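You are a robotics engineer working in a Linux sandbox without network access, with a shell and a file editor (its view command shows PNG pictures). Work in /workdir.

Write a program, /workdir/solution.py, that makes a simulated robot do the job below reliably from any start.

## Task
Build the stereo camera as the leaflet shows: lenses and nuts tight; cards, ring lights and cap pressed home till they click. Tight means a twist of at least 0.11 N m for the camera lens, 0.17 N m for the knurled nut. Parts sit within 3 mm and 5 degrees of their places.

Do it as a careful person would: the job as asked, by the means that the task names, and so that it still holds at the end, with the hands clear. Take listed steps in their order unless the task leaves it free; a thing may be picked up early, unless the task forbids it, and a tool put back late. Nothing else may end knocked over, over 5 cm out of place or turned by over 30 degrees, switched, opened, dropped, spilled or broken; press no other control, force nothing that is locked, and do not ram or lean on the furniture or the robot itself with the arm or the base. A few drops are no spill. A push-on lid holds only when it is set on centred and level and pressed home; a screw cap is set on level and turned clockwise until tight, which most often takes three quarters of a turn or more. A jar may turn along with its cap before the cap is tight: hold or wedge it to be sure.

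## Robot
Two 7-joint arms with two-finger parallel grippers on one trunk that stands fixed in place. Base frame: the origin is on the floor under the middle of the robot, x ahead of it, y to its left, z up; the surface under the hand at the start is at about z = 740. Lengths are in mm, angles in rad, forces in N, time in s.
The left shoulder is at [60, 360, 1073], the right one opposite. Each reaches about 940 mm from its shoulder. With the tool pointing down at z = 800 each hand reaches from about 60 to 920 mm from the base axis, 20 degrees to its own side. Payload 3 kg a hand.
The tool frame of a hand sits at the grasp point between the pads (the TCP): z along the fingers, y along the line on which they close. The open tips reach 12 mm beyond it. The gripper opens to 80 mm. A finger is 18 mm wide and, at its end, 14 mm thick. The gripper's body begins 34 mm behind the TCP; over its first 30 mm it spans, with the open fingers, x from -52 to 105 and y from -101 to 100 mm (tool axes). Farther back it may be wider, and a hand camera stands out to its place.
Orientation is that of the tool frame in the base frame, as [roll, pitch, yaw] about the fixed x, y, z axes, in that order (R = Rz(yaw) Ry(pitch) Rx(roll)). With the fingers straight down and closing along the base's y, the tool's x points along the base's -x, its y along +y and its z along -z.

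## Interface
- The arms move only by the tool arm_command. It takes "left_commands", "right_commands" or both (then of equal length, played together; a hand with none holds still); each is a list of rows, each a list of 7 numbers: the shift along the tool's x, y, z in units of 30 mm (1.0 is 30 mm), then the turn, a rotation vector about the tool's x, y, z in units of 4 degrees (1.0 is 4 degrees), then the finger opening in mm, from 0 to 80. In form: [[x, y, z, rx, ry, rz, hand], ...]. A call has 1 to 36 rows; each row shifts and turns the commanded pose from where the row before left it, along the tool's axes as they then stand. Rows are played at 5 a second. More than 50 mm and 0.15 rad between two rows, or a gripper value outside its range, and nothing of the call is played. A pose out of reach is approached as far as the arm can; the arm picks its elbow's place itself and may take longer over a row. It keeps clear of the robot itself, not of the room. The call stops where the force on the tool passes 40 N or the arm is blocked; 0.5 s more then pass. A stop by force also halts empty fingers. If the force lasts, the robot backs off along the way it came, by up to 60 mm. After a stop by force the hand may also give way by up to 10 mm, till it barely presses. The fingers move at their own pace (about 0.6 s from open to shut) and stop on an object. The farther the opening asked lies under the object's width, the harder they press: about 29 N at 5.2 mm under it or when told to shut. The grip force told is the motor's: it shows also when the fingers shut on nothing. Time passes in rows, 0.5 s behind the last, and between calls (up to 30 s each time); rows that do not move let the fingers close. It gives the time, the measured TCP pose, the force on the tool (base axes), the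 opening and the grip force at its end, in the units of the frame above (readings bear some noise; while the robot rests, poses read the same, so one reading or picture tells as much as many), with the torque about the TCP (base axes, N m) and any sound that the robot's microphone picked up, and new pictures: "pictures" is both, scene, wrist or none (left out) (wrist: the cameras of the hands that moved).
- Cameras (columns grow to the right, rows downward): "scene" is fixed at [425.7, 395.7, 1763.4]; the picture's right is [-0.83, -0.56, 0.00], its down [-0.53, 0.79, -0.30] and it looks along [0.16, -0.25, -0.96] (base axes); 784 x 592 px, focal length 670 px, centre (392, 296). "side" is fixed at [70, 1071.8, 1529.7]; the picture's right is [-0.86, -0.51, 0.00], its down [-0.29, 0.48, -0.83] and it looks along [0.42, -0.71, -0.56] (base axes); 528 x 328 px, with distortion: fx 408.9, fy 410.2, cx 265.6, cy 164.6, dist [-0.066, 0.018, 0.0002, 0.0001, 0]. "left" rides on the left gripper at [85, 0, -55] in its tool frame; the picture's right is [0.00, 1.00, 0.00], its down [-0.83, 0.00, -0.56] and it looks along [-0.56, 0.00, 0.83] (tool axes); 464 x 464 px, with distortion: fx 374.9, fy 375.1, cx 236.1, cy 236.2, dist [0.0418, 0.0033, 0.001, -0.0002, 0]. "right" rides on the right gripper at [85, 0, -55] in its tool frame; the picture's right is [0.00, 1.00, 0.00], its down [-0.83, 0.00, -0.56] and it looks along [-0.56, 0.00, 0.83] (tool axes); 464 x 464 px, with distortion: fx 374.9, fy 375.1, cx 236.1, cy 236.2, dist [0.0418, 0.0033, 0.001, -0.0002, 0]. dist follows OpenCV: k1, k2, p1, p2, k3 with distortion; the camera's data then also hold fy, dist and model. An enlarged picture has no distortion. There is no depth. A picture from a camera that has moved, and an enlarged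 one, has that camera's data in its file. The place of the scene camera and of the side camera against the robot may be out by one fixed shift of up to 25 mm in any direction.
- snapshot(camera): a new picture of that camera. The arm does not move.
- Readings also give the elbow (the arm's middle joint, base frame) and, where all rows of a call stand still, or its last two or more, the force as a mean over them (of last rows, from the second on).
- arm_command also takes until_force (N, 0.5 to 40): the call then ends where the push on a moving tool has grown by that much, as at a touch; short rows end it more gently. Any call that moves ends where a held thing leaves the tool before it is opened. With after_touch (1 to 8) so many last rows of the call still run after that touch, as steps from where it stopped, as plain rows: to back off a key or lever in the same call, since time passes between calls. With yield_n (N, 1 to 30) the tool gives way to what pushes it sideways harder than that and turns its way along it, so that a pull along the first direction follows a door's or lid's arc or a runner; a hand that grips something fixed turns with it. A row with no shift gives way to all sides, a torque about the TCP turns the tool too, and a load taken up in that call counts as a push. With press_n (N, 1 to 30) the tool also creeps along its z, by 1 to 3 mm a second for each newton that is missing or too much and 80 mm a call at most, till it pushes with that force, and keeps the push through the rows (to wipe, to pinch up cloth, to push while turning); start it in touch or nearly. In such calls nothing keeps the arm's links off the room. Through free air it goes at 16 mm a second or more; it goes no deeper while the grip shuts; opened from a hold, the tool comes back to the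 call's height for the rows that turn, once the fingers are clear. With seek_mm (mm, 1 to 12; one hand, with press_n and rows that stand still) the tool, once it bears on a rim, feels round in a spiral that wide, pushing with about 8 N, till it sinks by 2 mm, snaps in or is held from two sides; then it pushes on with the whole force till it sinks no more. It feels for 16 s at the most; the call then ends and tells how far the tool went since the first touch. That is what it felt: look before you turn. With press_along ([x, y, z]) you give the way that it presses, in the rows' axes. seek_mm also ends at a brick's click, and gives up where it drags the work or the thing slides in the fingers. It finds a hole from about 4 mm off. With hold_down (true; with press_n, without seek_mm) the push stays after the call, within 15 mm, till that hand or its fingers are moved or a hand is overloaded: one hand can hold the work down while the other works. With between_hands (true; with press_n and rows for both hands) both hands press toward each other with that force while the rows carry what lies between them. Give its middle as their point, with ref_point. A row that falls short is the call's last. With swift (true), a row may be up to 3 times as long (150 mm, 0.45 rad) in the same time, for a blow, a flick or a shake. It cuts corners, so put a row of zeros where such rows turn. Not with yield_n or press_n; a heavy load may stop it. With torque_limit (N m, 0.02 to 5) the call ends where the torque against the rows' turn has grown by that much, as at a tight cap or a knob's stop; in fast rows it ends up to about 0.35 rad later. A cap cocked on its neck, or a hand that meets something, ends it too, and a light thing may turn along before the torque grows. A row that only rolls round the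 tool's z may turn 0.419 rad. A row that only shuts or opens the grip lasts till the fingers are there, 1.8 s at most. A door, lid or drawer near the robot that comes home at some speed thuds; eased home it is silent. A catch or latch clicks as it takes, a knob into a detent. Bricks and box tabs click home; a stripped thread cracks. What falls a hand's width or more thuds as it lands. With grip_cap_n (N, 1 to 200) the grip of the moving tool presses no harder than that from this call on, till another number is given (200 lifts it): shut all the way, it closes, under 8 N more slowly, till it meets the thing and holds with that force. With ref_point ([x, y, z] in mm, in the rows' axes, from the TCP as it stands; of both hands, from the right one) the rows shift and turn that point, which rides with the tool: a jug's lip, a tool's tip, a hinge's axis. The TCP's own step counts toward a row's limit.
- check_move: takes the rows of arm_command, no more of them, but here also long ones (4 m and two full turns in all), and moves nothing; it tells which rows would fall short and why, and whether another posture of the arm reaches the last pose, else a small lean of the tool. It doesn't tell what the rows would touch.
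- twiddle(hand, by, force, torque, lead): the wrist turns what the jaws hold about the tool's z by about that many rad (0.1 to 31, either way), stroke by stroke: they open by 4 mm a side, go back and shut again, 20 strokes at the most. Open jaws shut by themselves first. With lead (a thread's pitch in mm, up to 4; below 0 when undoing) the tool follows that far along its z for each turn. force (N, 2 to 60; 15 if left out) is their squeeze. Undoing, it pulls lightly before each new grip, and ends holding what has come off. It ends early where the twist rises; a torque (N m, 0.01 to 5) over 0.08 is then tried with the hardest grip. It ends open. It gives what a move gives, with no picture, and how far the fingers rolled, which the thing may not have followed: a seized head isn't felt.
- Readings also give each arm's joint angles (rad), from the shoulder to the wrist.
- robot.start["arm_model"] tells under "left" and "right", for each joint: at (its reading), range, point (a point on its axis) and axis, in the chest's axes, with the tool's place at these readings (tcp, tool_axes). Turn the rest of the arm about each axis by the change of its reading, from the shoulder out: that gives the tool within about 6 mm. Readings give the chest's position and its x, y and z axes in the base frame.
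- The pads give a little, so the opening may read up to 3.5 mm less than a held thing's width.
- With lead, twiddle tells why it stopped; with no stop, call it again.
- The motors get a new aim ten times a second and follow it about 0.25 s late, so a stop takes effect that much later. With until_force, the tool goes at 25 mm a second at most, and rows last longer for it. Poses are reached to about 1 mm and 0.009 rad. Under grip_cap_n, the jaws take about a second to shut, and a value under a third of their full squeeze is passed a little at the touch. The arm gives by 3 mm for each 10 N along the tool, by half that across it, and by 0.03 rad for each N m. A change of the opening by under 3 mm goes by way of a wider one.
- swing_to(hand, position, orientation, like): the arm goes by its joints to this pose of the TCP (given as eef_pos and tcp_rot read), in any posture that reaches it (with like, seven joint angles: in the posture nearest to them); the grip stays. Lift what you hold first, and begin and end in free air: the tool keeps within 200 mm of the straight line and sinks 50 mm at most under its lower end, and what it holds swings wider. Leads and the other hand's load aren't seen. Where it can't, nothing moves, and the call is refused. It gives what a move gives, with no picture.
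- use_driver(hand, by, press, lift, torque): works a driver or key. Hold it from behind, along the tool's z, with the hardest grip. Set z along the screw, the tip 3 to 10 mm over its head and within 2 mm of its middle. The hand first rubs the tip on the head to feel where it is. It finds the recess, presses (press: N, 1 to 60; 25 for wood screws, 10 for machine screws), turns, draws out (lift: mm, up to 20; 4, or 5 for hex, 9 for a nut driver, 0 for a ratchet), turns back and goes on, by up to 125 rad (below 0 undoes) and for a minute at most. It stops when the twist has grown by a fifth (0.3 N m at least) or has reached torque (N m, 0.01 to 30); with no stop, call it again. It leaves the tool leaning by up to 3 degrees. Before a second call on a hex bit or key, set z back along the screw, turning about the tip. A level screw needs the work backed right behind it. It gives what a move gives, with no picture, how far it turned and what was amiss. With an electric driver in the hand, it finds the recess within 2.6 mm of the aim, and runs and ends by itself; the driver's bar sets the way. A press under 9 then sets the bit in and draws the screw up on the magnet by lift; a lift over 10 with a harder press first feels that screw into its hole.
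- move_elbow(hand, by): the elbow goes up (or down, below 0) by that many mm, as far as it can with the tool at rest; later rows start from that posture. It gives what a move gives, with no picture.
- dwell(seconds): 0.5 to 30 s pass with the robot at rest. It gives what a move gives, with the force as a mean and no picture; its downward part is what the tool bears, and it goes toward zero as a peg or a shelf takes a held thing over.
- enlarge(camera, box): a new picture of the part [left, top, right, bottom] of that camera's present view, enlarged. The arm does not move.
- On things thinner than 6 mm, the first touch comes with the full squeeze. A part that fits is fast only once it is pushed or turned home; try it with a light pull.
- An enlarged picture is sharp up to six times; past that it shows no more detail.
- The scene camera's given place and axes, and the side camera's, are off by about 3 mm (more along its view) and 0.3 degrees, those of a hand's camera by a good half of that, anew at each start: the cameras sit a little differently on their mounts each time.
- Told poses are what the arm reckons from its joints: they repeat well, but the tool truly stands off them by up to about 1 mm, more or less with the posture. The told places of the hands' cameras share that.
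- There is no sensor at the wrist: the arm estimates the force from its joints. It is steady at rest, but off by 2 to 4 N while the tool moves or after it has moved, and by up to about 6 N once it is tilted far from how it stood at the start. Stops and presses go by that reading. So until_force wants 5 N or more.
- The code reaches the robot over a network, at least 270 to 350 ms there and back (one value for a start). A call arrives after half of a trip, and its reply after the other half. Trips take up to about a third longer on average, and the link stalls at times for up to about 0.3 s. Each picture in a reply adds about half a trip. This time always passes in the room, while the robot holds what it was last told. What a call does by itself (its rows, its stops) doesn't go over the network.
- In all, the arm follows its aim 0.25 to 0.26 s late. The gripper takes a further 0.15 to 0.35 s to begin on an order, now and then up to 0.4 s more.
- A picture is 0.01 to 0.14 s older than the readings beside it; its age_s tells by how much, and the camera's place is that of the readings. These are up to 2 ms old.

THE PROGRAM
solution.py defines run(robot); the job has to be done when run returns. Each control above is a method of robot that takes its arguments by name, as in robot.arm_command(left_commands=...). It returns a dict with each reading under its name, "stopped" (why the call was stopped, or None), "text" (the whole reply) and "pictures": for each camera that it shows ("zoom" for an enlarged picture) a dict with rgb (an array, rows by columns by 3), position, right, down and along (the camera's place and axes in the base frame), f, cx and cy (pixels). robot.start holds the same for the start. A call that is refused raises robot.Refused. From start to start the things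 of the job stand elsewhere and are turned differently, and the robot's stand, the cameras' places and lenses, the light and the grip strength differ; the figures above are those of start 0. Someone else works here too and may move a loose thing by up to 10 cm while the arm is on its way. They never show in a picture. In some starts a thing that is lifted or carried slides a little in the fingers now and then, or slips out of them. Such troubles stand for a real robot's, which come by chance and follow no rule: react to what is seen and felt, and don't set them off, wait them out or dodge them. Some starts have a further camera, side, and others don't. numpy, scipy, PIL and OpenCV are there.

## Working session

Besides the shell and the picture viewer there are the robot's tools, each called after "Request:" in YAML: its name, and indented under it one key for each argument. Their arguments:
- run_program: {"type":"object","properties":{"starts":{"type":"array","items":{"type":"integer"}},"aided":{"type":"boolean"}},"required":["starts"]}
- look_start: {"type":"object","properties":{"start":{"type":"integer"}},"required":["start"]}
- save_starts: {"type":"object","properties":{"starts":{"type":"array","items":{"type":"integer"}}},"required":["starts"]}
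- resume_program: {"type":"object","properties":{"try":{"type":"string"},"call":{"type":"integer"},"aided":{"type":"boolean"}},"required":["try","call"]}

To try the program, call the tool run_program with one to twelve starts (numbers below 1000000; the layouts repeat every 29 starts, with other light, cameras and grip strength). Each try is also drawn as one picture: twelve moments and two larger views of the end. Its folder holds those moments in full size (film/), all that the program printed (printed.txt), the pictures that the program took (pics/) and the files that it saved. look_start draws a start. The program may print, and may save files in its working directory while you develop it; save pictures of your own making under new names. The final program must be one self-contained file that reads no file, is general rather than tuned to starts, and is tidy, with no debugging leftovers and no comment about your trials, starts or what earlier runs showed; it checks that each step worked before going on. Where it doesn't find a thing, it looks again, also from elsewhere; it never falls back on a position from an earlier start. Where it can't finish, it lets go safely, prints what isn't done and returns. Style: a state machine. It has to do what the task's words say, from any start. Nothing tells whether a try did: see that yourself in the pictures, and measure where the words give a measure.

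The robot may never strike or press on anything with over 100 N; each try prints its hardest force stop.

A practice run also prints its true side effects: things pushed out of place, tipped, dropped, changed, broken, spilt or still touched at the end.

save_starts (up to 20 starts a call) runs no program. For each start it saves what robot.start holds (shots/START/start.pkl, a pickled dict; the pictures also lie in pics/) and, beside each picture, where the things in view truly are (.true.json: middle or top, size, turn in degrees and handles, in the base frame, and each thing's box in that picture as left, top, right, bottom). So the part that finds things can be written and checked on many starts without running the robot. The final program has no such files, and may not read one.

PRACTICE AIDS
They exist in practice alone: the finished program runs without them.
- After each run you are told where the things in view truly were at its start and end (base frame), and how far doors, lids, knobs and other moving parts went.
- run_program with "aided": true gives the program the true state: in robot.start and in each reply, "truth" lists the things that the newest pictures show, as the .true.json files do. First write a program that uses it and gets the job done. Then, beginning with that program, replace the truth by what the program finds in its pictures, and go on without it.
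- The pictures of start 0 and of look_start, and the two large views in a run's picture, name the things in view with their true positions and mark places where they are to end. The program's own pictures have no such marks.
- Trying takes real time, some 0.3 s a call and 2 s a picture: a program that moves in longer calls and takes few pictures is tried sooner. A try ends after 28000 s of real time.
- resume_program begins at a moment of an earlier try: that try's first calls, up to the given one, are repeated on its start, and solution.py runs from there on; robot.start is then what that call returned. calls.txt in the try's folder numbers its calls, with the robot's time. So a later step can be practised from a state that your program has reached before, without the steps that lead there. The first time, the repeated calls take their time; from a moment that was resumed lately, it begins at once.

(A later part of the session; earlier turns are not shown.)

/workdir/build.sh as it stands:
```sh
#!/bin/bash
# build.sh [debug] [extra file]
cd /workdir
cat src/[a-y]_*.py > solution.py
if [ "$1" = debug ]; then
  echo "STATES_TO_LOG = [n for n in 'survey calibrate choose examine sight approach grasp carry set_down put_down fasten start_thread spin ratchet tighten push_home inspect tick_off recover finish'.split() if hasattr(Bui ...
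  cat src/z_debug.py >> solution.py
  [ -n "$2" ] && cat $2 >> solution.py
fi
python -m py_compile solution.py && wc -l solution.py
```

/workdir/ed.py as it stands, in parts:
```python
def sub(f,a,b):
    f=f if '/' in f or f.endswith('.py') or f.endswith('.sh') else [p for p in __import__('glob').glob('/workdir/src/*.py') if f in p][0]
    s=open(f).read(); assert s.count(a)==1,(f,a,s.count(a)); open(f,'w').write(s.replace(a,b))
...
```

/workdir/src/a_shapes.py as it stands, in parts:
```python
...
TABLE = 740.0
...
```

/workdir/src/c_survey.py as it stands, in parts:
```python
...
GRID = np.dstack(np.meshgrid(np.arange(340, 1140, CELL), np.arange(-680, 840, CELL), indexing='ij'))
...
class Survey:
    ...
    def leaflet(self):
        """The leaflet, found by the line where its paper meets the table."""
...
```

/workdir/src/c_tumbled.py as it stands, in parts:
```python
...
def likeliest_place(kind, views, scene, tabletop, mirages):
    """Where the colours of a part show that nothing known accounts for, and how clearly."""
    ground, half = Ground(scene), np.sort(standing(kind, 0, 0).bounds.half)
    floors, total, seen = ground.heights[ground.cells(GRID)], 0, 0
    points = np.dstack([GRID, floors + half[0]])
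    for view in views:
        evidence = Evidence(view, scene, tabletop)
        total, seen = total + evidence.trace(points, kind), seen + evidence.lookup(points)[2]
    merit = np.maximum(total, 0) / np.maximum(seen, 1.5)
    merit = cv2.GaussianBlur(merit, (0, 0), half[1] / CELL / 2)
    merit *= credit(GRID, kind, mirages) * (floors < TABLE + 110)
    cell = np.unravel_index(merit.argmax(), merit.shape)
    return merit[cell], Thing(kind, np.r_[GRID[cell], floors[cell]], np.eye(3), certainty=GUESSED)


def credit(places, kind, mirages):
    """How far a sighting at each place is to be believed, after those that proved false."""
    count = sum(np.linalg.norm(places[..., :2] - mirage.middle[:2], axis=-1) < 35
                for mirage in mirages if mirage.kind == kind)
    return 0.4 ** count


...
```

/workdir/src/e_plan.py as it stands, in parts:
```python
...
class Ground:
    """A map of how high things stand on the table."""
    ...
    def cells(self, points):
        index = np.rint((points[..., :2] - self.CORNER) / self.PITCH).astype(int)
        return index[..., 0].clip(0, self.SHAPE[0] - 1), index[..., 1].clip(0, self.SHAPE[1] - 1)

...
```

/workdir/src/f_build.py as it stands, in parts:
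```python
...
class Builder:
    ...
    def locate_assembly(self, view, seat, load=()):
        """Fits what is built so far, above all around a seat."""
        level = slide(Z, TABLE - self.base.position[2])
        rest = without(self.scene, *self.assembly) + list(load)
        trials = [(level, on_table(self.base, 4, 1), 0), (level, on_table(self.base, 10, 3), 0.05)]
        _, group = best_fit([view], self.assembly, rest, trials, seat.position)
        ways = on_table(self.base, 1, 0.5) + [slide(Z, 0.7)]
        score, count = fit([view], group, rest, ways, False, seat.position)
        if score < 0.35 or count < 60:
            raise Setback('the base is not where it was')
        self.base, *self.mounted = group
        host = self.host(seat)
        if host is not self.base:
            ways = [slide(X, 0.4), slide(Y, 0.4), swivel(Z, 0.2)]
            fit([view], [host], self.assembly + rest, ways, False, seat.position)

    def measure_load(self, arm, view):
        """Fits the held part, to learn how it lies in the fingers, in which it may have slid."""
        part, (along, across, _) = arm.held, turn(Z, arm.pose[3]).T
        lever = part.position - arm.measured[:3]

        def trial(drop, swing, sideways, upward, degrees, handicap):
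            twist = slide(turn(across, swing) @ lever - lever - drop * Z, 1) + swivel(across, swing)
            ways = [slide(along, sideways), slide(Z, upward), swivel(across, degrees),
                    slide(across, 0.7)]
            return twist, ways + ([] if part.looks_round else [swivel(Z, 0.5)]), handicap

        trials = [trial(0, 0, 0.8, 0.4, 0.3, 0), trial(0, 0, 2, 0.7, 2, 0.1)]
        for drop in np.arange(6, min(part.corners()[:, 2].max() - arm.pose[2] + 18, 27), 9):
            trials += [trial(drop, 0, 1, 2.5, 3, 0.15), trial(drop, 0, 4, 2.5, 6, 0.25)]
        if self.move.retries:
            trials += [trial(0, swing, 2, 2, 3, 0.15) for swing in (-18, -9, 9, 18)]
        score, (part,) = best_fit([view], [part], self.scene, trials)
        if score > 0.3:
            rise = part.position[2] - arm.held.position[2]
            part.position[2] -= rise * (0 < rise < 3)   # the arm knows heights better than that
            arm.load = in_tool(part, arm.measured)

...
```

```bash
cd /workdir && cat src/d_arm.py; cat t21.py; cat ed.py
```

```text
# ---------------------------------------------------------------------------------------------
# The arms
# ---------------------------------------------------------------------------------------------
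# A pose is [x, y, z, yaw, tilt, roll]. At zero angles the fingers point down and close along y,
# with the camera on the robot's side. A tilt above zero raises the camera.

# Paces, in mm and degrees a row.
SWIFT, STEADY, LADEN, GUARDED, CREEP = (70, 16), (45, 8), (34, 8), (5, 4), (2, 1.5)
STROKE = (30, 21)
UPPER_ARM, FOREARM, FULL_STRETCH = 326.5, 392.5, 719.0
FREE_AIR = 1040                 # a height at which an arm may swing about
WOUND = 1.5                     # rad; joints turned further than this may run into their ends
MISHAPS = ('left the tool', 'passed its limit', 'blocked')


class Setback(Exception):
    """A step did not go as planned."""


class OutOfReach(Setback):
    """An arm did not get to where it was sent."""


def tool_axes(poses):
    angles = np.asarray(poses)[..., [3, 5, 4]] + [0, 0, 180]
    return Rotation.from_euler('ZXY', angles, degrees=True).as_matrix()


def pose_from(position, axes, near_yaw):
    yaw, roll, tilt = Rotation.from_matrix(axes).as_euler('ZXY', degrees=True)
    return np.r_[position, near_yaw + wrap(yaw - near_yaw), wrap(tilt - 180), roll]


def at_height(pose, z):
    return np.r_[pose[:2], z, pose[3:]]


def screwed(pose, degrees):
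    """The pose after a clockwise turn about the vertical through the TCP."""
    return pose - degrees * np.eye(6)[3]


def in_tool(thing, pose):
    axes = tool_axes(pose)
    return thing.placed((thing.position - pose[:3]) @ axes, axes.T @ thing.axes)


def in_room(load, pose):
    axes = tool_axes(pose)
    return load.placed(pose[:3] + axes @ load.position, axes @ load.axes)


def turned_about(pose, centre, degrees):
    """The pose after a turn about the vertical through `centre`."""
    place = centre[:2] + turn(Z, degrees)[:2, :2] @ (pose[:2] - centre[:2])
    return np.r_[place, pose[2], pose[3] + degrees, pose[4:]]


class Arm:
    """One arm: collects rows, plays them, and keeps track of its pose and of what it holds."""

    def __init__(self, robot, side):
        self.robot, self.side, self.reply = robot, side, robot.start
        self.sign = 1 if side == 'left' else -1
        self.shoulder = np.array(robot.start['chest position']) + [60, 360 * self.sign, 0]
        self.twist_range = (-164 - 45 * self.sign, 164 - 45 * self.sign)
        self.rows, self.opening, self.clicked = [], 80.0, False
        self.mount, self.load = None, None
        self.take_bearings()

    def take_bearings(self):
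        """Reads the pose afresh, counting the turns of the wrist from its last joint."""
        twist = self.sign * np.degrees(self.reading('joint angles')[6])
        self.pose = np.array([0, 0, 0, self.bearing(self.reading('eef_pos')) + twist, 0, 0])
        self.pose = self.measured

    def reading(self, name):
        return np.array(self.reply[f'{self.side}_{name}'], float)

    def grips(self, width):
        return abs(self.reading('grip_width') - width) < 2.5 and self.reading('grip_force') > 3

    @property
    def had_mishap(self):
        return any(words in (self.reply.get('stopped') or '') for words in MISHAPS)

    @property
    def measured(self):
        axes = Rotation.from_euler('xyz', self.reading('tcp_rot')).as_matrix()
        return pose_from(self.reading('eef_pos'), axes, self.pose[3])

    @property
    def held(self):
        return in_room(self.load, self.measured)

    def pose_for(self, target, near):
        """The pose, close to `near`, that has the load upright at a target."""
        axes = tool_axes(near)
        axes = Rotation.from_rotvec(np.cross(axes @ self.load.axes[:, 2], Z)).as_matrix() @ axes
        if target.kind in SYMMETRY:
            yaw = self.load.placed(target.position, axes @ self.load.axes).yaw
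            axes = turn(Z, wrap(target.yaw - yaw, min(SYMMETRY[target.kind], 180))) @ axes
        return pose_from(target.position - axes @ self.load.position, axes, near[3])

    def bearing(self, points):
        off = points[..., :2] - self.shoulder[:2]
        return np.degrees(np.arctan2(off[..., 1], off[..., 0]))

    def posture(self, poses):
        """For each pose: the stretch of the arm, the twist of its wrist, the wrist's place."""
        axes = tool_axes(poses)
        flange = poses[:, :3] - 207 * axes[:, :, 2] - self.shoulder

        def outward(forearm):
            return unit(forearm - axes[:, :, 2] * (forearm * axes[:, :, 2]).sum(1, keepdims=True))

        wrist = flange - 88 * outward(flange)
        stretch, along = np.linalg.norm(wrist, axis=1), unit(wrist)
        bend = (stretch ** 2 + FOREARM ** 2 - UPPER_ARM ** 2) / (2 * stretch * FOREARM)
        bend = bend.clip(-1, 1)
        away = outward(along * bend[:, None]
                       - unit(Z - along * along[:, 2:]) * np.sqrt(1 - bend ** 2)[:, None])
        own, rough = np.einsum('ni,nij->nj', away, axes), poses[:, 3] - self.bearing(poses)
        twist = rough + wrap(np.degrees(np.arctan2(-own[:, 1], -own[:, 0])) - rough)
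        return stretch, twist, self.shoulder + flange - 88 * away

    def drawn_in(self, poses):
        """The poses, those out of reach moved toward the shoulder."""
        poses = np.array(poses, float)
        for _ in range(4):
            excess = np.maximum(self.posture(poses)[0] - (FULL_STRETCH - 4), 0)
            poses[:, :2] -= unit(poses[:, :2] - self.shoulder[:2]) * excess[:, None]
        return poses

    def to(self, goal, pace=STEADY):
        """Adds the rows that lead to a pose."""
        change = goal - self.pose
        count = max(np.linalg.norm(change[:3]) / pace[0], np.linalg.norm(change[3:]) / pace[1], 1)
        for pose in np.linspace(self.pose, goal, int(np.ceil(count - 1e-6)) + 1)[1:]:
            axes = tool_axes(self.pose)
            rotation = Rotation.from_matrix(axes.T @ tool_axes(pose)).as_rotvec(degrees=True)
            self.rows.append([*((pose - self.pose)[:3] @ axes / 30).tolist(),
                              *(rotation / 4).tolist(), self.opening])
            self.pose = pose
        return self

    def to_height(self, z, pace=STEADY):
        return self.to(at_height(self.pose, z), pace)

    def to_over(self, goal, height):
        """Moves level till it is over a pose, then down to `height` above it."""
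        self.to(at_height(goal, self.pose[2]))
        self.to_height(min(self.pose[2], goal[2] + height), (25, 2)).play()

    def wait(self, count=1):
        self.rows += [[0.0] * 6 + [self.opening]] * count
        return self

    def grip(self, opening):
        self.opening = float(np.clip(opening, 0, 80))
        return self.wait()

    def play(self, **options):
        """Plays the rows collected. Only a move that feels its way may stop early."""
        rows, self.rows = self.rows, []
        if 'press_n' in options:
            options['press_along'] = (-Z @ tool_axes(self.measured)).tolist()
        for first in range(0, len(rows), 36):
            self.reply = self.robot.arm_command(
                **{f'{self.side}_commands': rows[first:first + 36]}, **options)
            self.clicked |= any(line.startswith('heard') and ('snap' in line or 'click' in line)
                                for line in self.reply['text'].splitlines())
            if self.reply['stopped']:
                break
        feels = bool(options.keys() & {'until_force', 'press_n', 'torque_limit'})
        stopped, measured = self.reply['stopped'], self.measured
        if stopped or 'seek_mm' in options:
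            self.pose = measured
        elif 'press_n' in options:
            self.pose[2] = measured[2] - 0.3 * options['press_n']
        elif not feels:
            slack = np.array([0.8, 0.8, 0.8, 0.5, 0.5, 0.5])
            self.pose = measured + np.clip(self.pose - measured, -slack, slack)
        if self.load and (self.reading('grip_width') < 4 or self.reading('grip_force') < 3):
            raise Setback(f'the {self.load.kind} has left the fingers')
        if stopped and (not feels or self.had_mishap):
            raise Setback(f'the {self.side} arm was {stopped.split(";")[0]}')
        return bool(stopped)

    def twiddle(self, **options):
        """Turns what stands between the fingers. Tells whether it reached the torque asked for."""
        self.reply = self.robot.twiddle(hand=self.side, **options)
        self.opening = float(self.reading('grip_width'))
        self.take_bearings()
        return 'torque asked' in (self.reply['stopped'] or '')

    @property
    def winding(self):
        """How far the joints that turn about the arm's length are from their middle."""
        return np.abs(self.reading('joint angles')[[0, 2, 4]])

    def unwind(self, pose):
        """Rises into free air and swings over a pose, in the posture that the arm began with."""
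        self.to_height(max(self.pose[2], FREE_AIR), LADEN).play()
        pose = self.drawn_in([at_height(pose, FREE_AIR)])[0]
        self.reply = self.robot.swing_to(
            hand=self.side, position=pose[:3].tolist(),
            orientation=Rotation.from_matrix(tool_axes(pose)).as_euler('xyz').tolist(),
            like=list(self.robot.start[f'{self.side}_joint angles']))
        self.take_bearings()

    def reaches(self, poses):
        """Asks the robot whether the arm could go through these poses from where it stands."""
        start = self.pose
        for pose in poses:
            self.to(pose, (200, 30))
        rows, self.rows, self.pose = self.rows[:36], [], start
        reply = self.robot.check_move(**{f'{self.side}_commands': rows})
        return 'would fall short' not in reply['text']

    def look(self):
        """A new picture of the hand's camera."""
        width = self.robot.start['pictures'][self.side]['rgb'].shape[1]
        picture = self.robot.enlarge(camera=self.side, box=[0, 0, width, width])['pictures']['zoom']
        pose, opening = self.measured, float(self.reading('grip_width'))
        hand = Thing('hand', pose[:3], tool_axes(pose), fingers(opening, 1))
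        return View(picture, hand, np.zeros(6) if self.mount is None else self.mount)
from t12 import *
import dev
V=views_of('030_start217')
vs=[V[k]() for k in range(60,77)]
T={ (t['name'],tuple(t['centre'])):t for v in vs for t in v[2]}
scene=[from_truth(t) for t in T.values() if t['name'] in NAME and t['tilt']<3]+[leaflet_board((990,96),8,410),standing('holder',777,393,90)]
top=Survey([v[0] for v in vs[3:9]]).tabletop
g=standing('cap',585,168,0,830)
sure,th=identify(g,[v[0] for v in vs[:3]],scene,top); print('identify',round(sure,2),th.middle.round(1),th.lean)
print(fit([v[0] for v in vs[:3]],[th.copy()],scene,[slide(Z,.1)],False))
for n in (9,17):
    m,t=likeliest_place('cap',[v[0] for v in vs[3:n]],scene,top,[]); print('likeliest',round(float(m),2),t.middle)
cv2.imwrite('v/a.png',np.hstack([overlay(v[0],[th],scene,3)[400:1000,400:1000] for v in vs[:3]]))
def sub(f,a,b):
    f=f if '/' in f or f.endswith('.py') or f.endswith('.sh') else [p for p in __import__('glob').glob('/workdir/src/*.py') if f in p][0]
    s=open(f).read(); assert s.count(a)==1,(f,a,s.count(a)); open(f,'w').write(s.replace(a,b))
def between(f,a,b,new):
    f=[p for p in __import__('glob').glob('/workdir/src/*.py') if f in p][0]
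    s=open(f).read(); i=s.index(a); j=s.index(b,i) if b else len(s); open(f,'w').write(s[:i]+new+s[j:])
```

```bash
cd /workdir && cat src/e_plan.py
```

```text
# ---------------------------------------------------------------------------------------------
# Planning
# ---------------------------------------------------------------------------------------------

@dataclass(frozen=True)
class Grip:
    """A way to hold a part."""
    width: float                # between the pads
    tips: float                 # height of the fingertips above its foot
    period: float = 15          # the hand may be turned by any multiple of this
    across: float = 0           # yaw of the hand against the part
    tilts: tuple = (0, 10, -10, 18, -18, 26, -26, 33, -33)

    def pose(self, thing, yaw, tilt):
        drop = 12 * np.cos(np.radians(tilt)) + 9 * abs(np.sin(np.radians(tilt)))
        return np.array([*thing.position[:2], thing.position[2] + self.tips + drop, yaw, tilt, 0])


@dataclass(frozen=True)
class Seating:
    """How a kind of part goes into the camera."""
    height: float               # of its foot above the table once it is home
    depth: float                # how far above that it may first bear on a rim
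    entered: float = 2.5        # within this of home, it has passed that rim
    host: str = 'base'          # what it sits in
    clicks: bool = False


@dataclass(frozen=True)
class Thread:
    """How a part is screwed on."""
    travel: float
    pitch: float
    torque: float               # N m to tighten it with
    stroke: float               # degrees that the hand turns from where it sets the part on
    tilt: float


# The first grip seats a part. A second one, by a round top, only moves it about the table.
GRIPS = {
    'base': [Grip(74.8, 4, 180, tilts=(0, 10, -10, 18))],
    'green card': [Grip(9.7, 27, 180, across=90)],
    'blue card': [Grip(9.7, 27, 180, across=90)],
    'projector': [Grip(33.8, 25, 180), Grip(17.8, 47.5)],
    'cube': [Grip(29.7, 13, 90), Grip(28.0, 32)],
    'lens': [Grip(29.2, 20.5)],
    'hood': [Grip(53.8, 53, 180, tilts=(0, 10, 18)), Grip(21.8, 78.8)],
    'nut': [Grip(24.2, 2.5, 10)],
    'filter': [Grip(33.1, 6.5)],
    'ring light': [Grip(53.4, 3.5)],
    'cap': [Grip(29.0, 3)],
}
SEATINGS = {
    'green card': Seating(12, 10, 7.8, clicks=True),
    'blue card': Seating(12, 10, 7.8, clicks=True),
    'projector': Seating(12, 10),
    'cube': Seating(12, 10),
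    'lens': Seating(45, 3, 1.5, 'cube'),
    'hood': Seating(12, 13),
    'nut': Seating(17, 2, 1.2),
    'filter': Seating(90, 6, 2.5, 'hood'),
    'ring light': Seating(90, 6, 4, 'hood', clicks=True),
    'cap': Seating(90, 6, 4, 'hood', clicks=True),
}
THREADS = {'lens': Thread(2.2, 0.75, 0.17, 80, 0), 'nut': Thread(6.0, 1.0, 0.17, 76, -26)}

# The opening asked for, less a part's width. A part that slips from a gentle hold is not shot away.
WIDE, LOOSE, GENTLE, SNUG, FIRM = 13.0, 8.0, -3.4, -5.5, -11.0

MOST_RETRIES = 3                # with a part in hand, before it is taken back

# The leaflet's steps: each part, and its place along the base.
STEPS = [('green card', -37.5), ('blue card', 37.5), ('projector', 0), ('cube', -75), ('cube', 75),
         ('lens', -75), ('lens', 75), ('hood', 0), ('nut', -141), ('nut', 141), ('filter', -75),
         ('filter', 75), ('ring light', -75), ('ring light', 75), ('cap', 0)]


def skin(solids, step):
    """Points spread over the faces of some blocks."""
    points = []
    for solid in solids:
        ticks = [np.linspace(-1, 1, int(2 * half / step) + 2) for half in solid.half]
        grid = np.array(list(product(*ticks)))
        points.append(solid.centre + grid[np.abs(grid).max(1) == 1] * solid.half)
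    return np.vstack(points)


BODY_POINTS = skin(HAND_BODY, 20.0)
WRIST_POINTS = 62 * spread_directions(50)
WRIST_SWEEP = skin([block('hand', 240, 240, -141, -140)], 40.0)     # if it may hang to either side


@lru_cache(None)
def finger_points(opening):
    return skin(fingers(min(opening, 80)), 9.0)


class Ground:
    """A map of how high things stand on the table."""
    PITCH, CORNER, SHAPE = 2.0, np.array([200.0, -800.0]), (550, 900)

    def __init__(self, things):
        self.heights = np.full(self.SHAPE, TABLE, np.float32)
        hulls = [thing.to_room(solid.corners()) for thing in things for solid in thing.solids]
        for hull in sorted(hulls, key=lambda points: points[:, 2].max()):
            cells = np.rint((hull[:, :2] - self.CORNER) / self.PITCH).astype(np.int32)
            outline = cv2.convexHull(cells[:, ::-1].copy())
            cv2.fillConvexPoly(self.heights, outline, hull[:, 2].max())
        self.widened = {}

    def cells(self, points):
        index = np.rint((points[..., :2] - self.CORNER) / self.PITCH).astype(int)
        return index[..., 0].clip(0, self.SHAPE[0] - 1), index[..., 1].clip(0, self.SHAPE[1] - 1)

    def above(self, points, pad):
        """How far points are above all that is within `pad` of them."""
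        if pad not in self.widened:
            size = 2 * round(pad / self.PITCH) + 1
            disc = cv2.getStructuringElement(cv2.MORPH_ELLIPSE, (size, size))
            self.widened[pad] = cv2.dilate(self.heights, disc)
        return points[..., 2] - self.widened[pad][self.cells(points)]

    def headroom(self, poses, points, pad):
        """For each pose, how far the lowest of these points of the tool is above the things."""
        points = poses[:, None, :3] + points @ tool_axes(poses).transpose(0, 2, 1)
        return self.above(points, pad).min(1)

    def shortfall(self, poses, opening):
        """How much higher each pose has to be for the hand to just clear everything."""
        return np.maximum(1.5 - self.headroom(poses, finger_points(opening), 2),
                          4.5 - self.headroom(poses, BODY_POINTS, 6))

    def elbow_room(self, tabletop):
        """For each cell, how far it is from any thing and from the table's edge."""
        outline = cv2.convexHull(np.column_stack(self.cells(GRID[tabletop])[::-1]).astype(np.int32))
        free = cv2.fillConvexPoly(np.zeros(self.SHAPE, np.uint8), outline, 1)
        free[self.heights > TABLE + 1] = 0
        return cv2.distanceTransform(free, cv2.DIST_L2, 5) * self.PITCH


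BARE_TABLE = Ground([])


def nominal_seat(base, step):
    kind, along = step
    return Thing(kind, base.to_room([along, 0, SEATINGS[kind].height]), base.axes)


def has_entered(part, seat):
    """Whether a part is in its seat, though perhaps not yet home."""
    play, lean, offset = (THREADS[seat.kind].travel, 15, 5) if seat.kind in THREADS else (0, 5, 3)
    off = part.position - seat.position
    return (part.kind == seat.kind and part.lean < lean and np.linalg.norm(off[:2]) < offset
            and -3 < off[2] < SEATINGS[seat.kind].entered + play
            and abs(wrap(part.yaw - seat.yaw, SYMMETRY.get(seat.kind, 1))) < 6)


@dataclass(eq=False)
class Move:
    """One arm takes a part to a target: a seat in the camera, or a free place on the table."""
    arm: Arm
    width: float
    part: Thing
    pick: np.ndarray
    target: Thing
    place: np.ndarray
    cost: float
    is_step: bool = False
    is_tumble: bool = False     # the part is put down as planned and left to settle
    is_resumed: bool = False    # the part is in its seat already
    retries: int = 0

    @property
    def squeeze(self):
        return FIRM if self.part.is_long else SNUG if self.part.lean > 4 else GENTLE

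    @property
    def is_on_the_spot(self):
        return self.is_tumble and np.linalg.norm((self.place - self.pick)[:2]) < 40

    def undone(self):
        """The move that takes the part back to where it came from."""
        return Move(self.arm, self.width, self.part, self.place, self.part, self.pick, 0,
                    is_tumble=self.part.lean > 4, retries=MOST_RETRIES)


def cheapest(moves):
    return min(filter(None, moves), key=lambda move: move.cost, default=None)


# A part that lies on its side or upside down is taken with the hand tilted one way and put down
# with it tilted the other way. That turns it by a quarter, less a little that it falls by itself.

PICK_TILTS = (-38, -34, -30, -22, -12, 0, 12, 24, 36, 46, 51, 56, 62)
FALLS = (0, 4.5, 9)
RIMS = {'green card': 0, 'blue card': 0, 'projector': 5, 'cube': 11, 'lens': 7, 'nut': 5,
        'filter': 14, 'ring light': 24, 'cap': 12}      # how far from its axis both ends are solid


@dataclass
class Pinch:
    """Two opposite sides of a part that the pads can close on, as the part lies."""
    width: float
    closing: np.ndarray
    face: np.ndarray            # the direction of a face that lies between these sides
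    touch: np.ndarray           # points, midway between the sides, where they can be touched
    centre: np.ndarray
    wall: tuple = (0, 0, 0)     # the direction of a face at the centre that bars the fingers


@dataclass
class Turning:
    """A way to take a part as it lies, and the tilt at which to put it down with `up` on top."""
    arm: Arm
    width: float
    pick: np.ndarray
    tilt: float
    up: np.ndarray              # in the part's axes
    cost: float


def quarters(up):
    """How many quarter turns a part with this side up is from standing."""
    return round(1 - up[2])


def pinches(part):
    along, body = part.axes[:, 2], part.body
    level = unit(np.cross(along, Z)) if 1 < part.lean < 179 else part.axes[:, 0]
    steps = np.linspace(-1, 1, 17)[:, None]
    centre = part.to_room(body.centre)
    spine = centre + steps * body.half[2] * along
    if body.is_round:
        for angle in range(0, 180, 15):
            yield Pinch(2 * body.half[0], turn(along, angle) @ level, along, spine, centre)
    else:
        for k in (0, 1):
            touch = spine + steps[:, None] * body.half[1 - k] * part.axes[:, 1 - k]
            yield Pinch(2 * body.half[k], part.axes[:, k], along, touch.reshape(-1, 3), centre)
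    if part.kind in RIMS:
        up = top_face(part)
        rim = part.middle + RIMS[part.kind] * up
        yield Pinch(2 * part.bounds.half[2], along, up, rim + 2.5 * steps * up, rim)
    if part.kind == 'hood' and part.lean > 45:
        for x, width in ((-75, 41.8), (0, 22.0), (75, 41.8)):
            collar, foot = part.to_room([[x, 0, 81], [x, 0, 78.1]])
            touch = collar + 3 * steps * along
            yield Pinch(width, part.axes[:, 0], along, touch, foot + 2 * Z, wall=along)
        for flange in part.to_room([[-135, 0, 2.5], [135, 0, 2.5]]):
            yield Pinch(5.0, along, top_face(part), flange + 3 * steps * Z, flange)


def pad_overlap(poses, touch):
    """For each pose, over what length the pads lie on the points where a part can be touched."""
    own = np.einsum('npi,nij->npj', touch - poses[:, None, :3], tool_axes(poses))
    on_pad = (np.abs(own[..., 0]) < 8.7) & (own[..., 2] > -7) & (own[..., 2] < 11.7)
    own = np.ma.array(own, mask=np.repeat(~on_pad[..., None], 3, axis=2))
    return np.linalg.norm((own.max(1) - own.min(1)).filled(0), axis=1)


class Planner:
    """Finds the next move toward getting a part into its seat."""

    def __init__(self, arms, loose, others, tabletop, failed):
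        self.arms, self.loose, self.others = arms, loose, others
        self.tabletop, self.failed = tabletop, failed
        self.inland = BARE_TABLE.elbow_room(tabletop)
        self.holds = lru_cache(16)(self._holds)

    def next_move(self, base, seat, is_empty):
        things = self.loose + self.others
        for part in self.loose:
            if has_entered(part, seat):
                return self.resumption(part, seat) or self.righting(part, things, seat)
        for part in self.loose:
            is_on_base = (base.distance(part.outline() * [1, 1, 0] + TABLE * Z).min() < 0
                          and part.position[2] > TABLE + 6)
            if part.lean > 4 or is_on_base and part.kind != seat.kind:
                move = self.righting(part, things, seat) or self.clearing(
                    [part], lambda rest: self.righting(part, rest, seat))
                if move:
                    return move
        if is_empty and not np.isfinite(self.base_cost(base)):
            return self.base_move(base)
        parts = [part for part in self.loose if part.kind == seat.kind]
        return (self.fetch(seat, things)
                or self.clearing([seat] + parts, lambda rest: self.fetch(seat, rest))
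                or cheapest(self.righting(part, things, seat) for part in parts
                            if not self.can_pick(part, Ground(without(things, part)))))

    def strain(self, arm, poses, opening, ground, purpose):
        """How awkward each pose is; infinite where it is out of reach or would touch something."""
        stretch, twist, wrist = arm.posture(poses)
        stretch = np.maximum(stretch, arm.posture(poses + 90 * np.eye(6)[2])[0])
        twist = np.abs(twist - np.mean(arm.twist_range))
        costs = (0.003 * poses[:, 4] ** 2 + twist / 300
                 + 0.05 * np.maximum(stretch - 675, 0) + 0.1 * np.maximum(twist - 135, 0))
        for failed_arm, pose in self.failed:
            costs += 6 * (failed_arm is arm) * (np.abs(poses - pose).max(1) < 25)
        costs[(stretch > FULL_STRETCH - (12 if purpose == 'seat' else 6)) | (twist > 152)] = np.inf
        costs[ground.above(wrist[:, None] + WRIST_POINTS, 18).min(1) < 5] = np.inf
        costs += 12 * (ground.above(wrist[:, None] + 1.5 * WRIST_POINTS, 18).min(1) < 0)
        along = tool_axes(poses)[:, :, 2]
        is_straight = (along[:, :2] * unit(poses[:, :2] - arm.shoulder[:2])).sum(1) > 0.58
        flange = (poses[:, :3] - 207 * along)[is_straight]
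        costs[is_straight] += 12 * (ground.above(flange[:, None] + WRIST_SWEEP, 18).min(1) < 0)
        open_ = np.isfinite(costs)
        if open_.any():
            tips, poses = finger_points(opening), poses[open_]
            clear = ((ground.headroom(poses, tips, 2) > -0.5)
                     & (ground.headroom(poses, BODY_POINTS, 6) > 4))
            costs[open_] += (np.where(clear, 0, np.inf)
                             + 2 * (ground.headroom(poses, tips, 8) < -0.5)
                             + 2 * (ground.headroom(poses, BODY_POINTS, 18) < 8))
        return costs

    # ----- Parts that stand -----

    def _holds(self, arm, grip, thing, ground, purpose):
        """The best poses to 'pick', 'put' or 'seat' a thing, with their costs.

        There is one for each way the thing can lie in the hand: tilt and yaw against the thing.
        """
        thread = THREADS.get(thing.kind) if purpose == 'seat' else None
        stroke = thread.stroke if thread else 0
        yaws = thing.yaw + grip.across + stroke / 2 + np.arange(-720, 720, grip.period)
        yaws = yaws[np.abs(yaws - arm.bearing(thing.position) - np.mean(arm.twist_range)) < 185]
        poses = np.array([grip.pose(thing, yaw, tilt) for yaw in yaws
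                          for tilt in ([thread.tilt] if thread else grip.tilts)])
        opening = grip.width + (WIDE if purpose == 'pick' else LOOSE)
        costs = np.max([self.strain(arm, screwed(poses, back), opening, ground, purpose)
                        for back in np.linspace(0, stroke, 1 + int(stroke / 15))], axis=0)
        best, symmetry = {}, min(SYMMETRY.get(thing.kind, 1), 180)
        for cost, pose in zip(costs, poses):
            lie = (pose[4], round(pose[3] - thing.yaw) % symmetry)
            if cost < best.get(lie, (np.inf,))[0]:
                best[lie] = (cost, pose)
        return best

    def can_pick(self, part, ground):
        return any(self.holds(arm, GRIPS[part.kind][0], part, ground, 'pick') for arm in self.arms)

    def seatings(self, seat, ground):
        grip = GRIPS[seat.kind][0]
        return [(cost, arm, pose) for arm in self.arms
                for cost, pose in self.holds(arm, grip, seat, ground, 'seat').values()]

    def seat_cost(self, seat, ground):
        return min((cost for cost, _, _ in self.seatings(seat, ground)), default=np.inf)

    def resumption(self, part, seat):
        """A move that takes hold of a part in its seat again, to fasten it."""
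        ground = Ground(without(self.loose + self.others, part))
        return cheapest(Move(arm, GRIPS[part.kind][0].width, part,
                             np.r_[pose[:3] + part.position - seat.position, pose[3:]],
                             seat, pose, cost, is_step=True, is_resumed=True)
                        for cost, arm, pose in self.seatings(seat, ground))

    def transfer(self, part, target, ground, is_step):
        """The best way for one arm to take a part to a target, if there is one."""
        moves, grips = [], GRIPS[part.kind]
        for arm, grip in product(self.arms, grips[:1] if is_step else grips):
            picks = self.holds(arm, grip, part, ground, 'pick')
            places = picks and self.holds(arm, grip, target, ground, 'seat' if is_step else 'put')
            for lie in picks.keys() & places.keys():
                (pick_cost, pick), (place_cost, place) = picks[lie], places[lie]
                cost = pick_cost + place_cost + 5 * (grip is not grips[0])
                moves.append(Move(arm, grip.width, part, pick, target, place, cost, is_step))
        return cheapest(moves)

    def free_places(self, thing, ground, toward):
        """Places on the table with room for a thing, the handiest first."""
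        room, places = ground.elbow_room(self.tabletop), []
        spots = GRID[::6, ::6][self.tabletop[::6, ::6]]
        period = min(SYMMETRY.get(thing.kind, 1), 180)
        for yaw in thing.yaw + np.arange(0, period, 30):
            outline = standing(thing.kind, 0, 0, yaw).outline(12.0)[:, :2]
            margin = room[ground.cells(spots[:, None] + outline)].min(1)
            costs = (np.linalg.norm(spots - toward, axis=1) - 4 * np.minimum(margin, 60)
                     + 0.2 * abs(wrap(yaw - thing.yaw, period)))
            places += [(costs[k], *spots[k], yaw) for k in np.flatnonzero(margin > 22)]
        return [standing(thing.kind, *place[1:]) for place in sorted(places)[:250]]

    def relocation(self, thing, rest, toward, follow_up):
        """A move of a thing to a free place, from where `follow_up` gives a finite further cost."""
        ground, moves = Ground(rest), []
        for place in self.free_places(thing, ground, toward):
            move = self.transfer(thing, place, ground, False)
            further = follow_up(place, ground) if move else np.inf
            if np.isfinite(further):
                move.cost += further + 8
                moves.append(move)
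                if len(moves) == 6:
                    break
        return cheapest(moves)

    def fetch(self, seat, things):
        """A move that seats a part of the right kind, or hands it to where it can be fetched."""
        def onward(place, ground):
            move = self.transfer(place, seat, ground, True)
            return move.cost if move else np.inf

        parts = [(part, Ground(without(things, part))) for part in things
                 if part.kind == seat.kind and part.lean <= 4 and part not in self.others]
        move = cheapest(self.transfer(part, seat, ground, True) for part, ground in parts)
        if move and move.cost < 15:
            return move
        middle = np.array([560.0, seat.position[1] / 2])
        return cheapest([move] + [self.relocation(part, without(things, part), middle, onward)
                                  for part, ground in parts if self.seatings(seat, ground)])

    def clearing(self, hemmed, plan):
        """A move that takes a loose thing away from some others, so that `plan` finds a move."""
        things = self.loose + self.others
        spots = np.array([thing.middle for thing in hemmed])
        near = sorted((thing for thing in self.loose if thing not in hemmed and thing.lean <= 4
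                       and 'card' not in thing.kind and thing.distance(spots).min() < 150),
                      key=lambda thing: thing.distance(spots).min() - 2 * thing.bounds.half[2])
        if not near or not plan(without(things, *near)):
            return None
        for blocker in [thing for thing in near if plan(without(things, thing))] + near:
            move = self.relocation(
                blocker, without(things, blocker), blocker.position[:2],
                lambda place, _: 0 if place.distance(spots).min() > 150 else np.inf)
            if move:
                return move
        return None

    def base_cost(self, base):
        """How awkward the most demanding steps are with the base standing so."""
        fixed = [thing for thing in self.others if thing.kind in ('holder', 'leaflet')]
        bare, hooded = Ground(fixed), Ground(fixed + [nominal_seat(base, ('hood', 0))])
        return sum(self.seat_cost(nominal_seat(base, step), hooded if step[0] == 'nut' else bare)
                   for step in STEPS if step[0] in ('lens', 'hood', 'nut'))

    def base_move(self, base):
        """A move of the base to where the arms can do every step."""
        return self.relocation(base, without(self.loose + self.others, base),
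                               np.array([620.0, base.position[1] / 2]),
                               lambda place, _: self.base_cost(place))

    # ----- Parts that have fallen -----

    def turnings(self, part, ground):
        """The ways to take a part and put it down no farther from standing, the best first."""
        found, now = [], quarters(top_face(part) @ part.axes)
        for pinch, side in product(pinches(part), (1, -1)):
            if pinch.width > 76 or abs(pinch.closing[2]) > 0.5:
                continue
            closing = side * pinch.closing
            yaw = np.degrees(np.arctan2(-closing[0], closing[1]))
            pose = np.r_[pinch.centre, yaw, 0, np.degrees(np.arcsin(closing[2]))]
            level, flank = tool_axes(pose), np.cross(closing, pinch.face)
            for up in (pinch.face, -pinch.face, flank, -flank):
                angle = np.degrees(np.arctan2(-up @ level[:, 0], -up @ level[:, 2]))
                if quarters(up @ part.axes) < now and abs(angle) < 105 or abs(angle) <= 45:
                    found += self.tiltings(part, ground, pinch, pose, up @ part.axes, angle)
        return sorted(found, key=lambda turning: turning.cost)

    def tiltings(self, part, ground, pinch, pose, up, angle):
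        """The pairs of tilts with which one pinch can turn a part by `angle`."""
        is_card = 'card' in part.kind and not quarters(up)
        if any(pinch.wall):     # the part may swivel till the wall meets the fingertips
            pairs = [(tilt, 45 - abs(tilt) / 2) for tilt in PICK_TILTS
                     if abs(tilt) >= 30 and abs(angle) > 45]
        else:
            pairs = product(PICK_TILTS, FALLS if abs(angle) > 45 and not is_card else [0])
        triples = [(tilt, tilt - angle - np.sign(tilt - angle) * fall, fall)
                   for tilt, fall in pairs]
        triples = [triple for triple in triples if -46 < triple[1] < 70]
        if not triples:
            return []
        first, second, fall = np.transpose(triples)
        poses = pose + np.outer(first, np.eye(6)[4])
        axes, corners = tool_axes(poses), part.corners() - pinch.centre
        too_deep = np.maximum(-30 - (axes[:, :, 2] @ corners.T).min(1), 0)
        poses[:, :3] -= axes[:, :, 2] * too_deep[:, None]
        poses[:, :3] -= np.outer((pinch.wall @ axes @ finger_points(0).T).min(1), pinch.wall)
        landing = np.outer(second, np.eye(6)[4])
        vertical = np.einsum('nij,nj->ni', axes, tool_axes(landing)[:, 2])
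        landing[:, 2] = (TABLE + ((poses[:, :3] - pinch.centre) * vertical).sum(1)
                         - (vertical @ corners.T).min(1) - 11 * is_card)
        too_low = BARE_TABLE.shortfall(landing, pinch.width + LOOSE).clip(0)
        poses[:, :3] += vertical * too_low[:, None]
        poses[:, 2] += ground.shortfall(poses, pinch.width + WIDE).clip(0)
        overlap = pad_overlap(poses, pinch.touch)
        lever = np.linalg.norm((pinch.centre - part.middle)[:2])
        costs = (20 * quarters(up) + 0.5 * fall + 0.003 * second ** 2 + 0.15 * abs(pose[5])
                 + (lever / 35) ** 2 + np.where(overlap > 3, 40 / overlap.clip(1, 14), np.inf))
        found = []
        for arm in self.arms:
            middle = arm.bearing(pose) + np.mean(arm.twist_range)
            picks = poses + np.eye(6)[3] * (middle + wrap(pose[3] - middle) - pose[3])
            strains = costs + self.strain(arm, picks, pinch.width + WIDE, ground, 'pick')
            found += [Turning(arm, pinch.width - 0.2, picks[k], second[k], up, strains[k])
                      for k in np.argsort(strains)[:2] if np.isfinite(strains[k])]
        return found

    def landing(self, turning, part, ground, room):
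        """The best places on the table at which a turning can end."""
        arm, pick, load = turning.arm, turning.pick, in_tool(part, turning.pick)
        spots = GRID[::8, ::8][self.tabletop[::8, ::8]]
        spots = np.vstack([pick[:2], spots])
        costs = (np.linalg.norm(spots - pick[:2], axis=1) / 60
                 - room[ground.cells(spots)].clip(0, 90) / 30
                 + np.abs(np.linalg.norm(spots - arm.shoulder[:2], axis=1) - 600).clip(100) / 40)
        costs[0] -= 2
        costs[self.inland[ground.cells(spots)] < 60] = np.inf
        some = np.argsort(costs)[:16]
        pose = np.array([0, 0, 0, 0, turning.tilt, 0])
        z = TABLE - in_room(load, pose).corners()[:, 2].min()
        poses = np.array([[*spot, z, pick[3] + swing, turning.tilt, 0]
                          for spot in spots[some] for swing in range(-180, 181, 30)])
        costs = (np.repeat(costs[some], 13) + np.abs(poses[:, 3] - pick[3]) / 60 + turning.cost
                 + self.strain(arm, poses, turning.width + LOOSE, ground, 'put'))
        costs[ground.headroom(poses, load.outline(8.0), 12) < -1.5] = np.inf
        if part.is_long:        # it may settle well to one side
            costs += 8 * (ground.headroom(poses, load.outline(20.0), 60) < -1.5)
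        moves = []
        each_swing = costs.reshape(-1, 13).argmin(0) * 13 + np.arange(13)
        for k in {*np.argsort(costs)[:3], *each_swing[::2]}:
            held = in_room(load, poses[k])
            moves += [Move(arm, turning.width, part, pick, resting(held, held.axes @ turning.up),
                           poses[k], costs[k], is_tumble=True)] * bool(np.isfinite(costs[k]))
        return moves

    def slotting(self, turning, part, ground, seat):
        """Moves that turn a card straight into its slot, since it hardly stands by itself."""
        arm, load, poses = turning.arm, in_tool(part, turning.pick), []
        yaw = wrap(seat.yaw - in_room(load, np.array([0, 0, 0, 0, turning.tilt, 0])).yaw)
        for swing in (-360, -180, 0, 180, 360):
            pose = np.array([0, 0, 0, yaw + swing, turning.tilt, 0])
            poses.append(np.r_[seat.position - in_room(load, pose).position, pose[3:]])
        costs = self.strain(arm, np.array(poses), turning.width + LOOSE, ground, 'seat')
        return [Move(arm, turning.width, part, turning.pick, seat, pose, cost, is_step=True)
                for cost, pose in zip(costs + turning.cost - 12, poses) if np.isfinite(cost)]

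    def righting(self, part, things, seat):
        """A move that turns a part toward standing, or else takes it to where that can be done."""
        ground = Ground(without(things, part))
        return self.first_turn(part, ground, ground.elbow_room(self.tabletop), seat, 3)

    def first_turn(self, part, ground, room, seat, limit):
        """The first of some moves that stand a part up. It leaves fewer quarters than `limit`."""
        turnings = self.turnings(part, ground)
        for left in range(limit):
            moves = []
            for turning in [t for t in turnings if quarters(t.up) == left][:8]:
                moves += self.landing(turning, part, ground, room)
                if 'card' in part.kind and part.kind == seat.kind and not left:
                    moves += self.slotting(turning, part, ground, seat)
            for move in sorted(moves, key=lambda move: move.cost):
                if move.is_step or (self.first_turn(move.target, ground, room, seat, left) if left
                                    else self.can_pick(move.target, ground)):
                    return move
        return None
```

```bash
cd /workdir && export OMP_NUM_THREADS=1 && cp -r src src_030 && python - <<'E'
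from ed import *
sub('f_build',"trial(drop, 0, 4, 2.5, 6, 0.25)]","trial(drop, 0, 1.5, 2.5, 6, 0.25)]")
sub('f_build',"if score < 0.35 or count < 60:","if score < 0.35 or count < 40:")
sub('c_tumbled',"""    merit *= credit(GRID, kind, mirages) * (floors < TABLE + 110)
""","""    leaflet = Ground([thing for thing in scene if thing.kind == 'leaflet'])
    is_possible = (floors < TABLE + 110) & (leaflet.heights[leaflet.cells(GRID)] < TABLE + 15)
    merit *= credit(GRID, kind, mirages) * is_possible
""")
E
./build.sh debug && cat t19.py && python t21.py && grep -n "load" runs/030_start217/log.txt | tail -20
```

```text
2419 solution.py
"""all load measurements with truth: prior error, each trial's score and error"""
import glob,re,sys,ast,numpy as np
vec = lambda p, l: np.array(ast.literal_eval(re.search(p + r' (\[.*?\])', l).group(1)))
cases=[]
for f in sorted(sum([glob.glob(f'/workdir/runs/{r}_*/log.txt') for r in sys.argv[1:]],[])):
    L=open(f).read().split('\n'); state=None
    for i,l in enumerate(L):
        if l.startswith('== '): state=l.split()[1]
        if state=='carry' and l.startswith('   look') and 'fit best_fit' in L[i+1] and 'truth' in L[i+1]:
            pose=vec(r'look \d+',l); kind=re.search(r'best_fit (.*?) 1 score',L[i+1])
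            if not kind: continue
            kind=kind.group(1); T=[]; j=i+1
            while f'best_fit {kind} 1 score' in L[j] and 'truth' in L[j]:
                T.append((float(re.search(r'score (\S+)',L[j]).group(1)),int(re.search(r' n (\d+)',L[j]).group(1)),vec(' at',L[j]))); j+=1
            prior=vec(' at',L[i+1])-vec('moved',L[i+1]); tr=vec('truth',L[i+1]); foot=float(L[i+1].split()[-1]); tilt=int(re.search(r'tilt (\d+)',L[i+1]).group(1))
            a=np.radians(pose[3]); along=np.array([np.cos(a),np.sin(a)])
            cases.append((f.split('/')[-2],int(l.split()[1]),kind,pose[4],(tr[:2]-prior[:2])@along,foot-prior[2],tilt,[(s,n,(p[:2]-tr[:2])@along,p[2]-foot) for s,n,p in T]))
print(len(cases))
H=[0,.1,.15,.25,.15,.25,.15,.25]
for c in cases:
    T=c[7]; k=int(np.argmax([s*min(1,n/25)-(H[i] if i<8 else .15) for i,(s,n,_,_) in enumerate(T)]))
    if abs(c[4])>2.6 or abs(c[5])>2.2 or c[6]>1 or k>1 or abs(T[k][2])>2.8:
        print(c[0][:3],c[0][9:],c[1],c[2][:6],'t%d'%round(c[3]),'true x%.1f z%.1f lean%d'%c[4:7],'| chose',k,' '.join('%.2f(%.0f,%.0f)'%(s,x,z) for s,n,x,z in T[:6]))
for k in sorted({c[2] for c in cases}):
    a=np.array([[c[4],c[7][0][0],c[7][1][0],c[7][1][2],c[7][1][3]]+([c[7][3][0],c[7][3][2],c[7][3][3]] if len(c[7])>3 else [0,0,0]) for c in cases if c[2]==k and abs(c[5])<2.2 and abs(c[4])<5])
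    print('%-11s'%k,len(a),'mean',a.mean(0).round(2),'sd',a.std(0).round(2))
identify 0.76 [580.8 174.7 841.8] 19.014452239711822
(np.float64(0.751856839154812), 187)
likeliest 0.27 [580.  168.  843.4]
likeliest 0.54 [580.  172.  843.4]
```

```bash
cd /workdir && cat src/z_debug.py; cat fin.py; export OMP_NUM_THREADS=1; timeout 500 python fake.py 2 drop:3,move:filter 2>&1 | tail -5; df -h . | tail -1; du -sh runs
```

```text
# ===== development hooks =====
import pickle, time, traceback
LOG = open('log.txt', 'w')
CALLS = [0]
TRUTH = {}
NAME = {'camera base': 'base', 'camera cube': 'cube', 'pattern projector': 'projector', 'camera hood': 'hood', 'lens filter': 'filter', 'image card': 'green card', 'power card': 'blue card', 'camera lens': 'lens', 'knurled nut': 'nut', 'ring light': 'ring light', 'projector cap': 'cap'}
VIEWS = []
def log(*a):
    LOG.write(' '.join(str(np.round(x, 2).tolist()) if isinstance(x, (np.ndarray, float, np.floating)) else str(x) for x in a) + '\n'); LOG.flush()
class Spy:
    def __init__(s, r): s.r = r; s.start = r.start; s.Refused = r.Refused; s.last = r.start
    def __getattr__(s, name):
        def call(**k):
            out = getattr(s.r, name)(**k); CALLS[0] += 1
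            if 't' in out: s.last = out
            if out.get('truth'): TRUTH['now'] = out['truth']
            if name == 'arm_command':
                h = 'left' if 'left_commands' in k else 'right'
                log('   .', CALLS[0], out['t'], h[0], len(k[h + '_commands']), {a[:5]: b for a, b in k.items() if 'comm' not in a and a not in ('swift', 'press_along')} or '', out[h + '_eef_pos'], 'F', out[h + '_wrist_force'], 'Tz', out[h + '_wrist_torque'][2], 'w', out[h + '_grip_width'], out[h + '_grip_force'], 'q', np.round(out[h + '_joint angles'], 1).tolist(),
                    [l[:150].replace('the force on the tool changed by as much as was asked', 'force') for l in out['text'].split('\n') if l and not l.startswith(('left_', 'right_', 'chest', 't:', 'left joints', 'right joints'))] or '')
            if name == 'swing_to': log('   swing', CALLS[0], out['t'], k['hand'], out[k['hand'] + '_eef_pos'], out[k['hand'] + '_joint angles'], out['stopped'])
            if name == 'twiddle': log('   . twiddle', CALLS[0], out['t'], out['fingers rolled'], out['strokes'], out['stopped'], out[k['hand'] + '_eef_pos'])
            if name == 'check_move' and 'would fall short' in out['text']: log('   check', out['text'][:400])
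            return out
        return call
def truth_near(thing):
    c = [t for t in TRUTH.get('now', []) if NAME.get(t['name']) == thing.kind]
    if not c: return ''
    t = min(c, key=lambda t: np.linalg.norm(np.array(t['centre']) - thing.middle))
    return 'truth %s yaw %s tilt %s foot %s' % (t['centre'], t['yaw'], t['tilt'], t['foot_top_z'][0])
_fit = fit
def fit(views, group, scene, ways, search=True, focus=None):
    p, a = group[0].position.copy(), group[0].axes.copy()
    r = _fit(views, group, scene, ways, search, focus)
    import sys
    who = sys._getframe(1).f_code.co_name
    if who not in ('confirm', 'calibrate', 'settle'):
        g = group[0]
        log('      fit', who, g.kind, len(group), 'score %.2f n %d' % r, 'moved', g.position - p, Rotation.from_matrix(g.axes @ a.T).as_rotvec(degrees=True), 'at', g.position, round(g.yaw, 1), truth_near(g))
    return r
_identify, _likeliest = identify, likeliest_place
def identify(guess, *a):
    sure, t = _identify(guess, *a); log('   identify', t.kind, 'sure %.2f' % sure, t.middle, 'lean', round(t.lean), 'guess', guess.middle, truth_near(t)); return sure, t
def likeliest_place(kind, views, *a):
    merit, t = _likeliest(kind, views, *a); log('   likeliest', kind, len(views), 'merit %.2f' % merit, t.middle, truth_near(t)); return merit, t
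_look = Arm.look
def look(s):
    v = _look(s); VIEWS.append((CALLS[0], s.side, v.rgb, v.focal, v.centre, v.eye.copy(), v.axes.copy(), s.measured, float(s.reading('grip_width')), TRUTH.get('now')))
    log('   look', len(VIEWS) - 1, s.measured)
    return v
Arm.look = look
def wrap_state(name):
    f = getattr(Builder, name)
    def g(s):
        log('==', name, s.robot.last['t'], len(s.mounted))
        t0 = time.process_time()
        try: r = f(s)
        except Exception as e:
            if 'no way' in str(e): s.setbacks += 4
            log('!!', name, type(e).__name__, e, '' if isinstance(e, Setback) else traceback.format_exc()); raise
        if name == 'choose' and s.move and r.__name__ in ('sight', 'approach'):
            m = s.move; log('   plan', m.arm.side, m.part.kind, 'resume' if m.is_resumed else 'step' if m.is_step else 'tumble' if m.is_tumble else 'relocate', m.width, m.pick, '->', m.place, 'cost', m.cost, 'cpu', time.process_time() - t0)
        if name == 'survey': log('   found', [(t.kind[:5] + '?!!'[t.certainty] * (t.certainty != 1), *t.position[:2].round().astype(int).tolist(), round(t.yaw)) for t in s.scene if t not in s.mounted], 'missing', s.missing)
        if name == 'calibrate': log('   mounts', *[np.r_[a.mount[:3], np.degrees(a.mount[3:])] for a in s.arms])
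        if s.stale: log('   STALE')
        return r
    g.__name__ = name
    setattr(Builder, name, g)
for n in STATES_TO_LOG: wrap_state(n)
def run(robot):
    b = Builder(Spy(robot))
    try: b.run()
    finally:
        log('end', b.robot.last['t'], len(b.mounted))
        pickle.dump([(v[0], v[1], cv2.imencode('.png', v[2])[1]) + v[3:] for v in VIEWS], open('views.pkl', 'wb'))
import pickle,sys,glob
for run in sorted(glob.glob('runs/%s_start*'%sys.argv[1])):
    V=pickle.load(open(run+'/views.pkl','rb'))
    last={}
    for v in V:
        for t in (v[-1] or []):
            last[(t['name'],t.get('id',0), round(t['centre'][0]/40),round(t['centre'][1]/40))]=t
    out=[(t['name'][:9],t['centre'][2],t['tilt']) for t in (V[-1][-1] or []) if t['tilt']>0 and 'leaflet' not in t['name']]
    print(run,out)
    cards=[(k,t['name'],t['centre'],t['tilt']) for k,v in enumerate(V) for t in (v[-1] or []) if 'card' in t['name'] and 'holder' not in t['name'] and 770<t['centre'][2]<780 and t['tilt']>0]
    print('   ',cards[-3:])
Setback: the projector has left the fingers
Setback: the filter is not where it was thought to be
seated 15 t 915.1000000000412
/dev/vda        252G  6.8G   75G   9% /
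5.3G	runs
```

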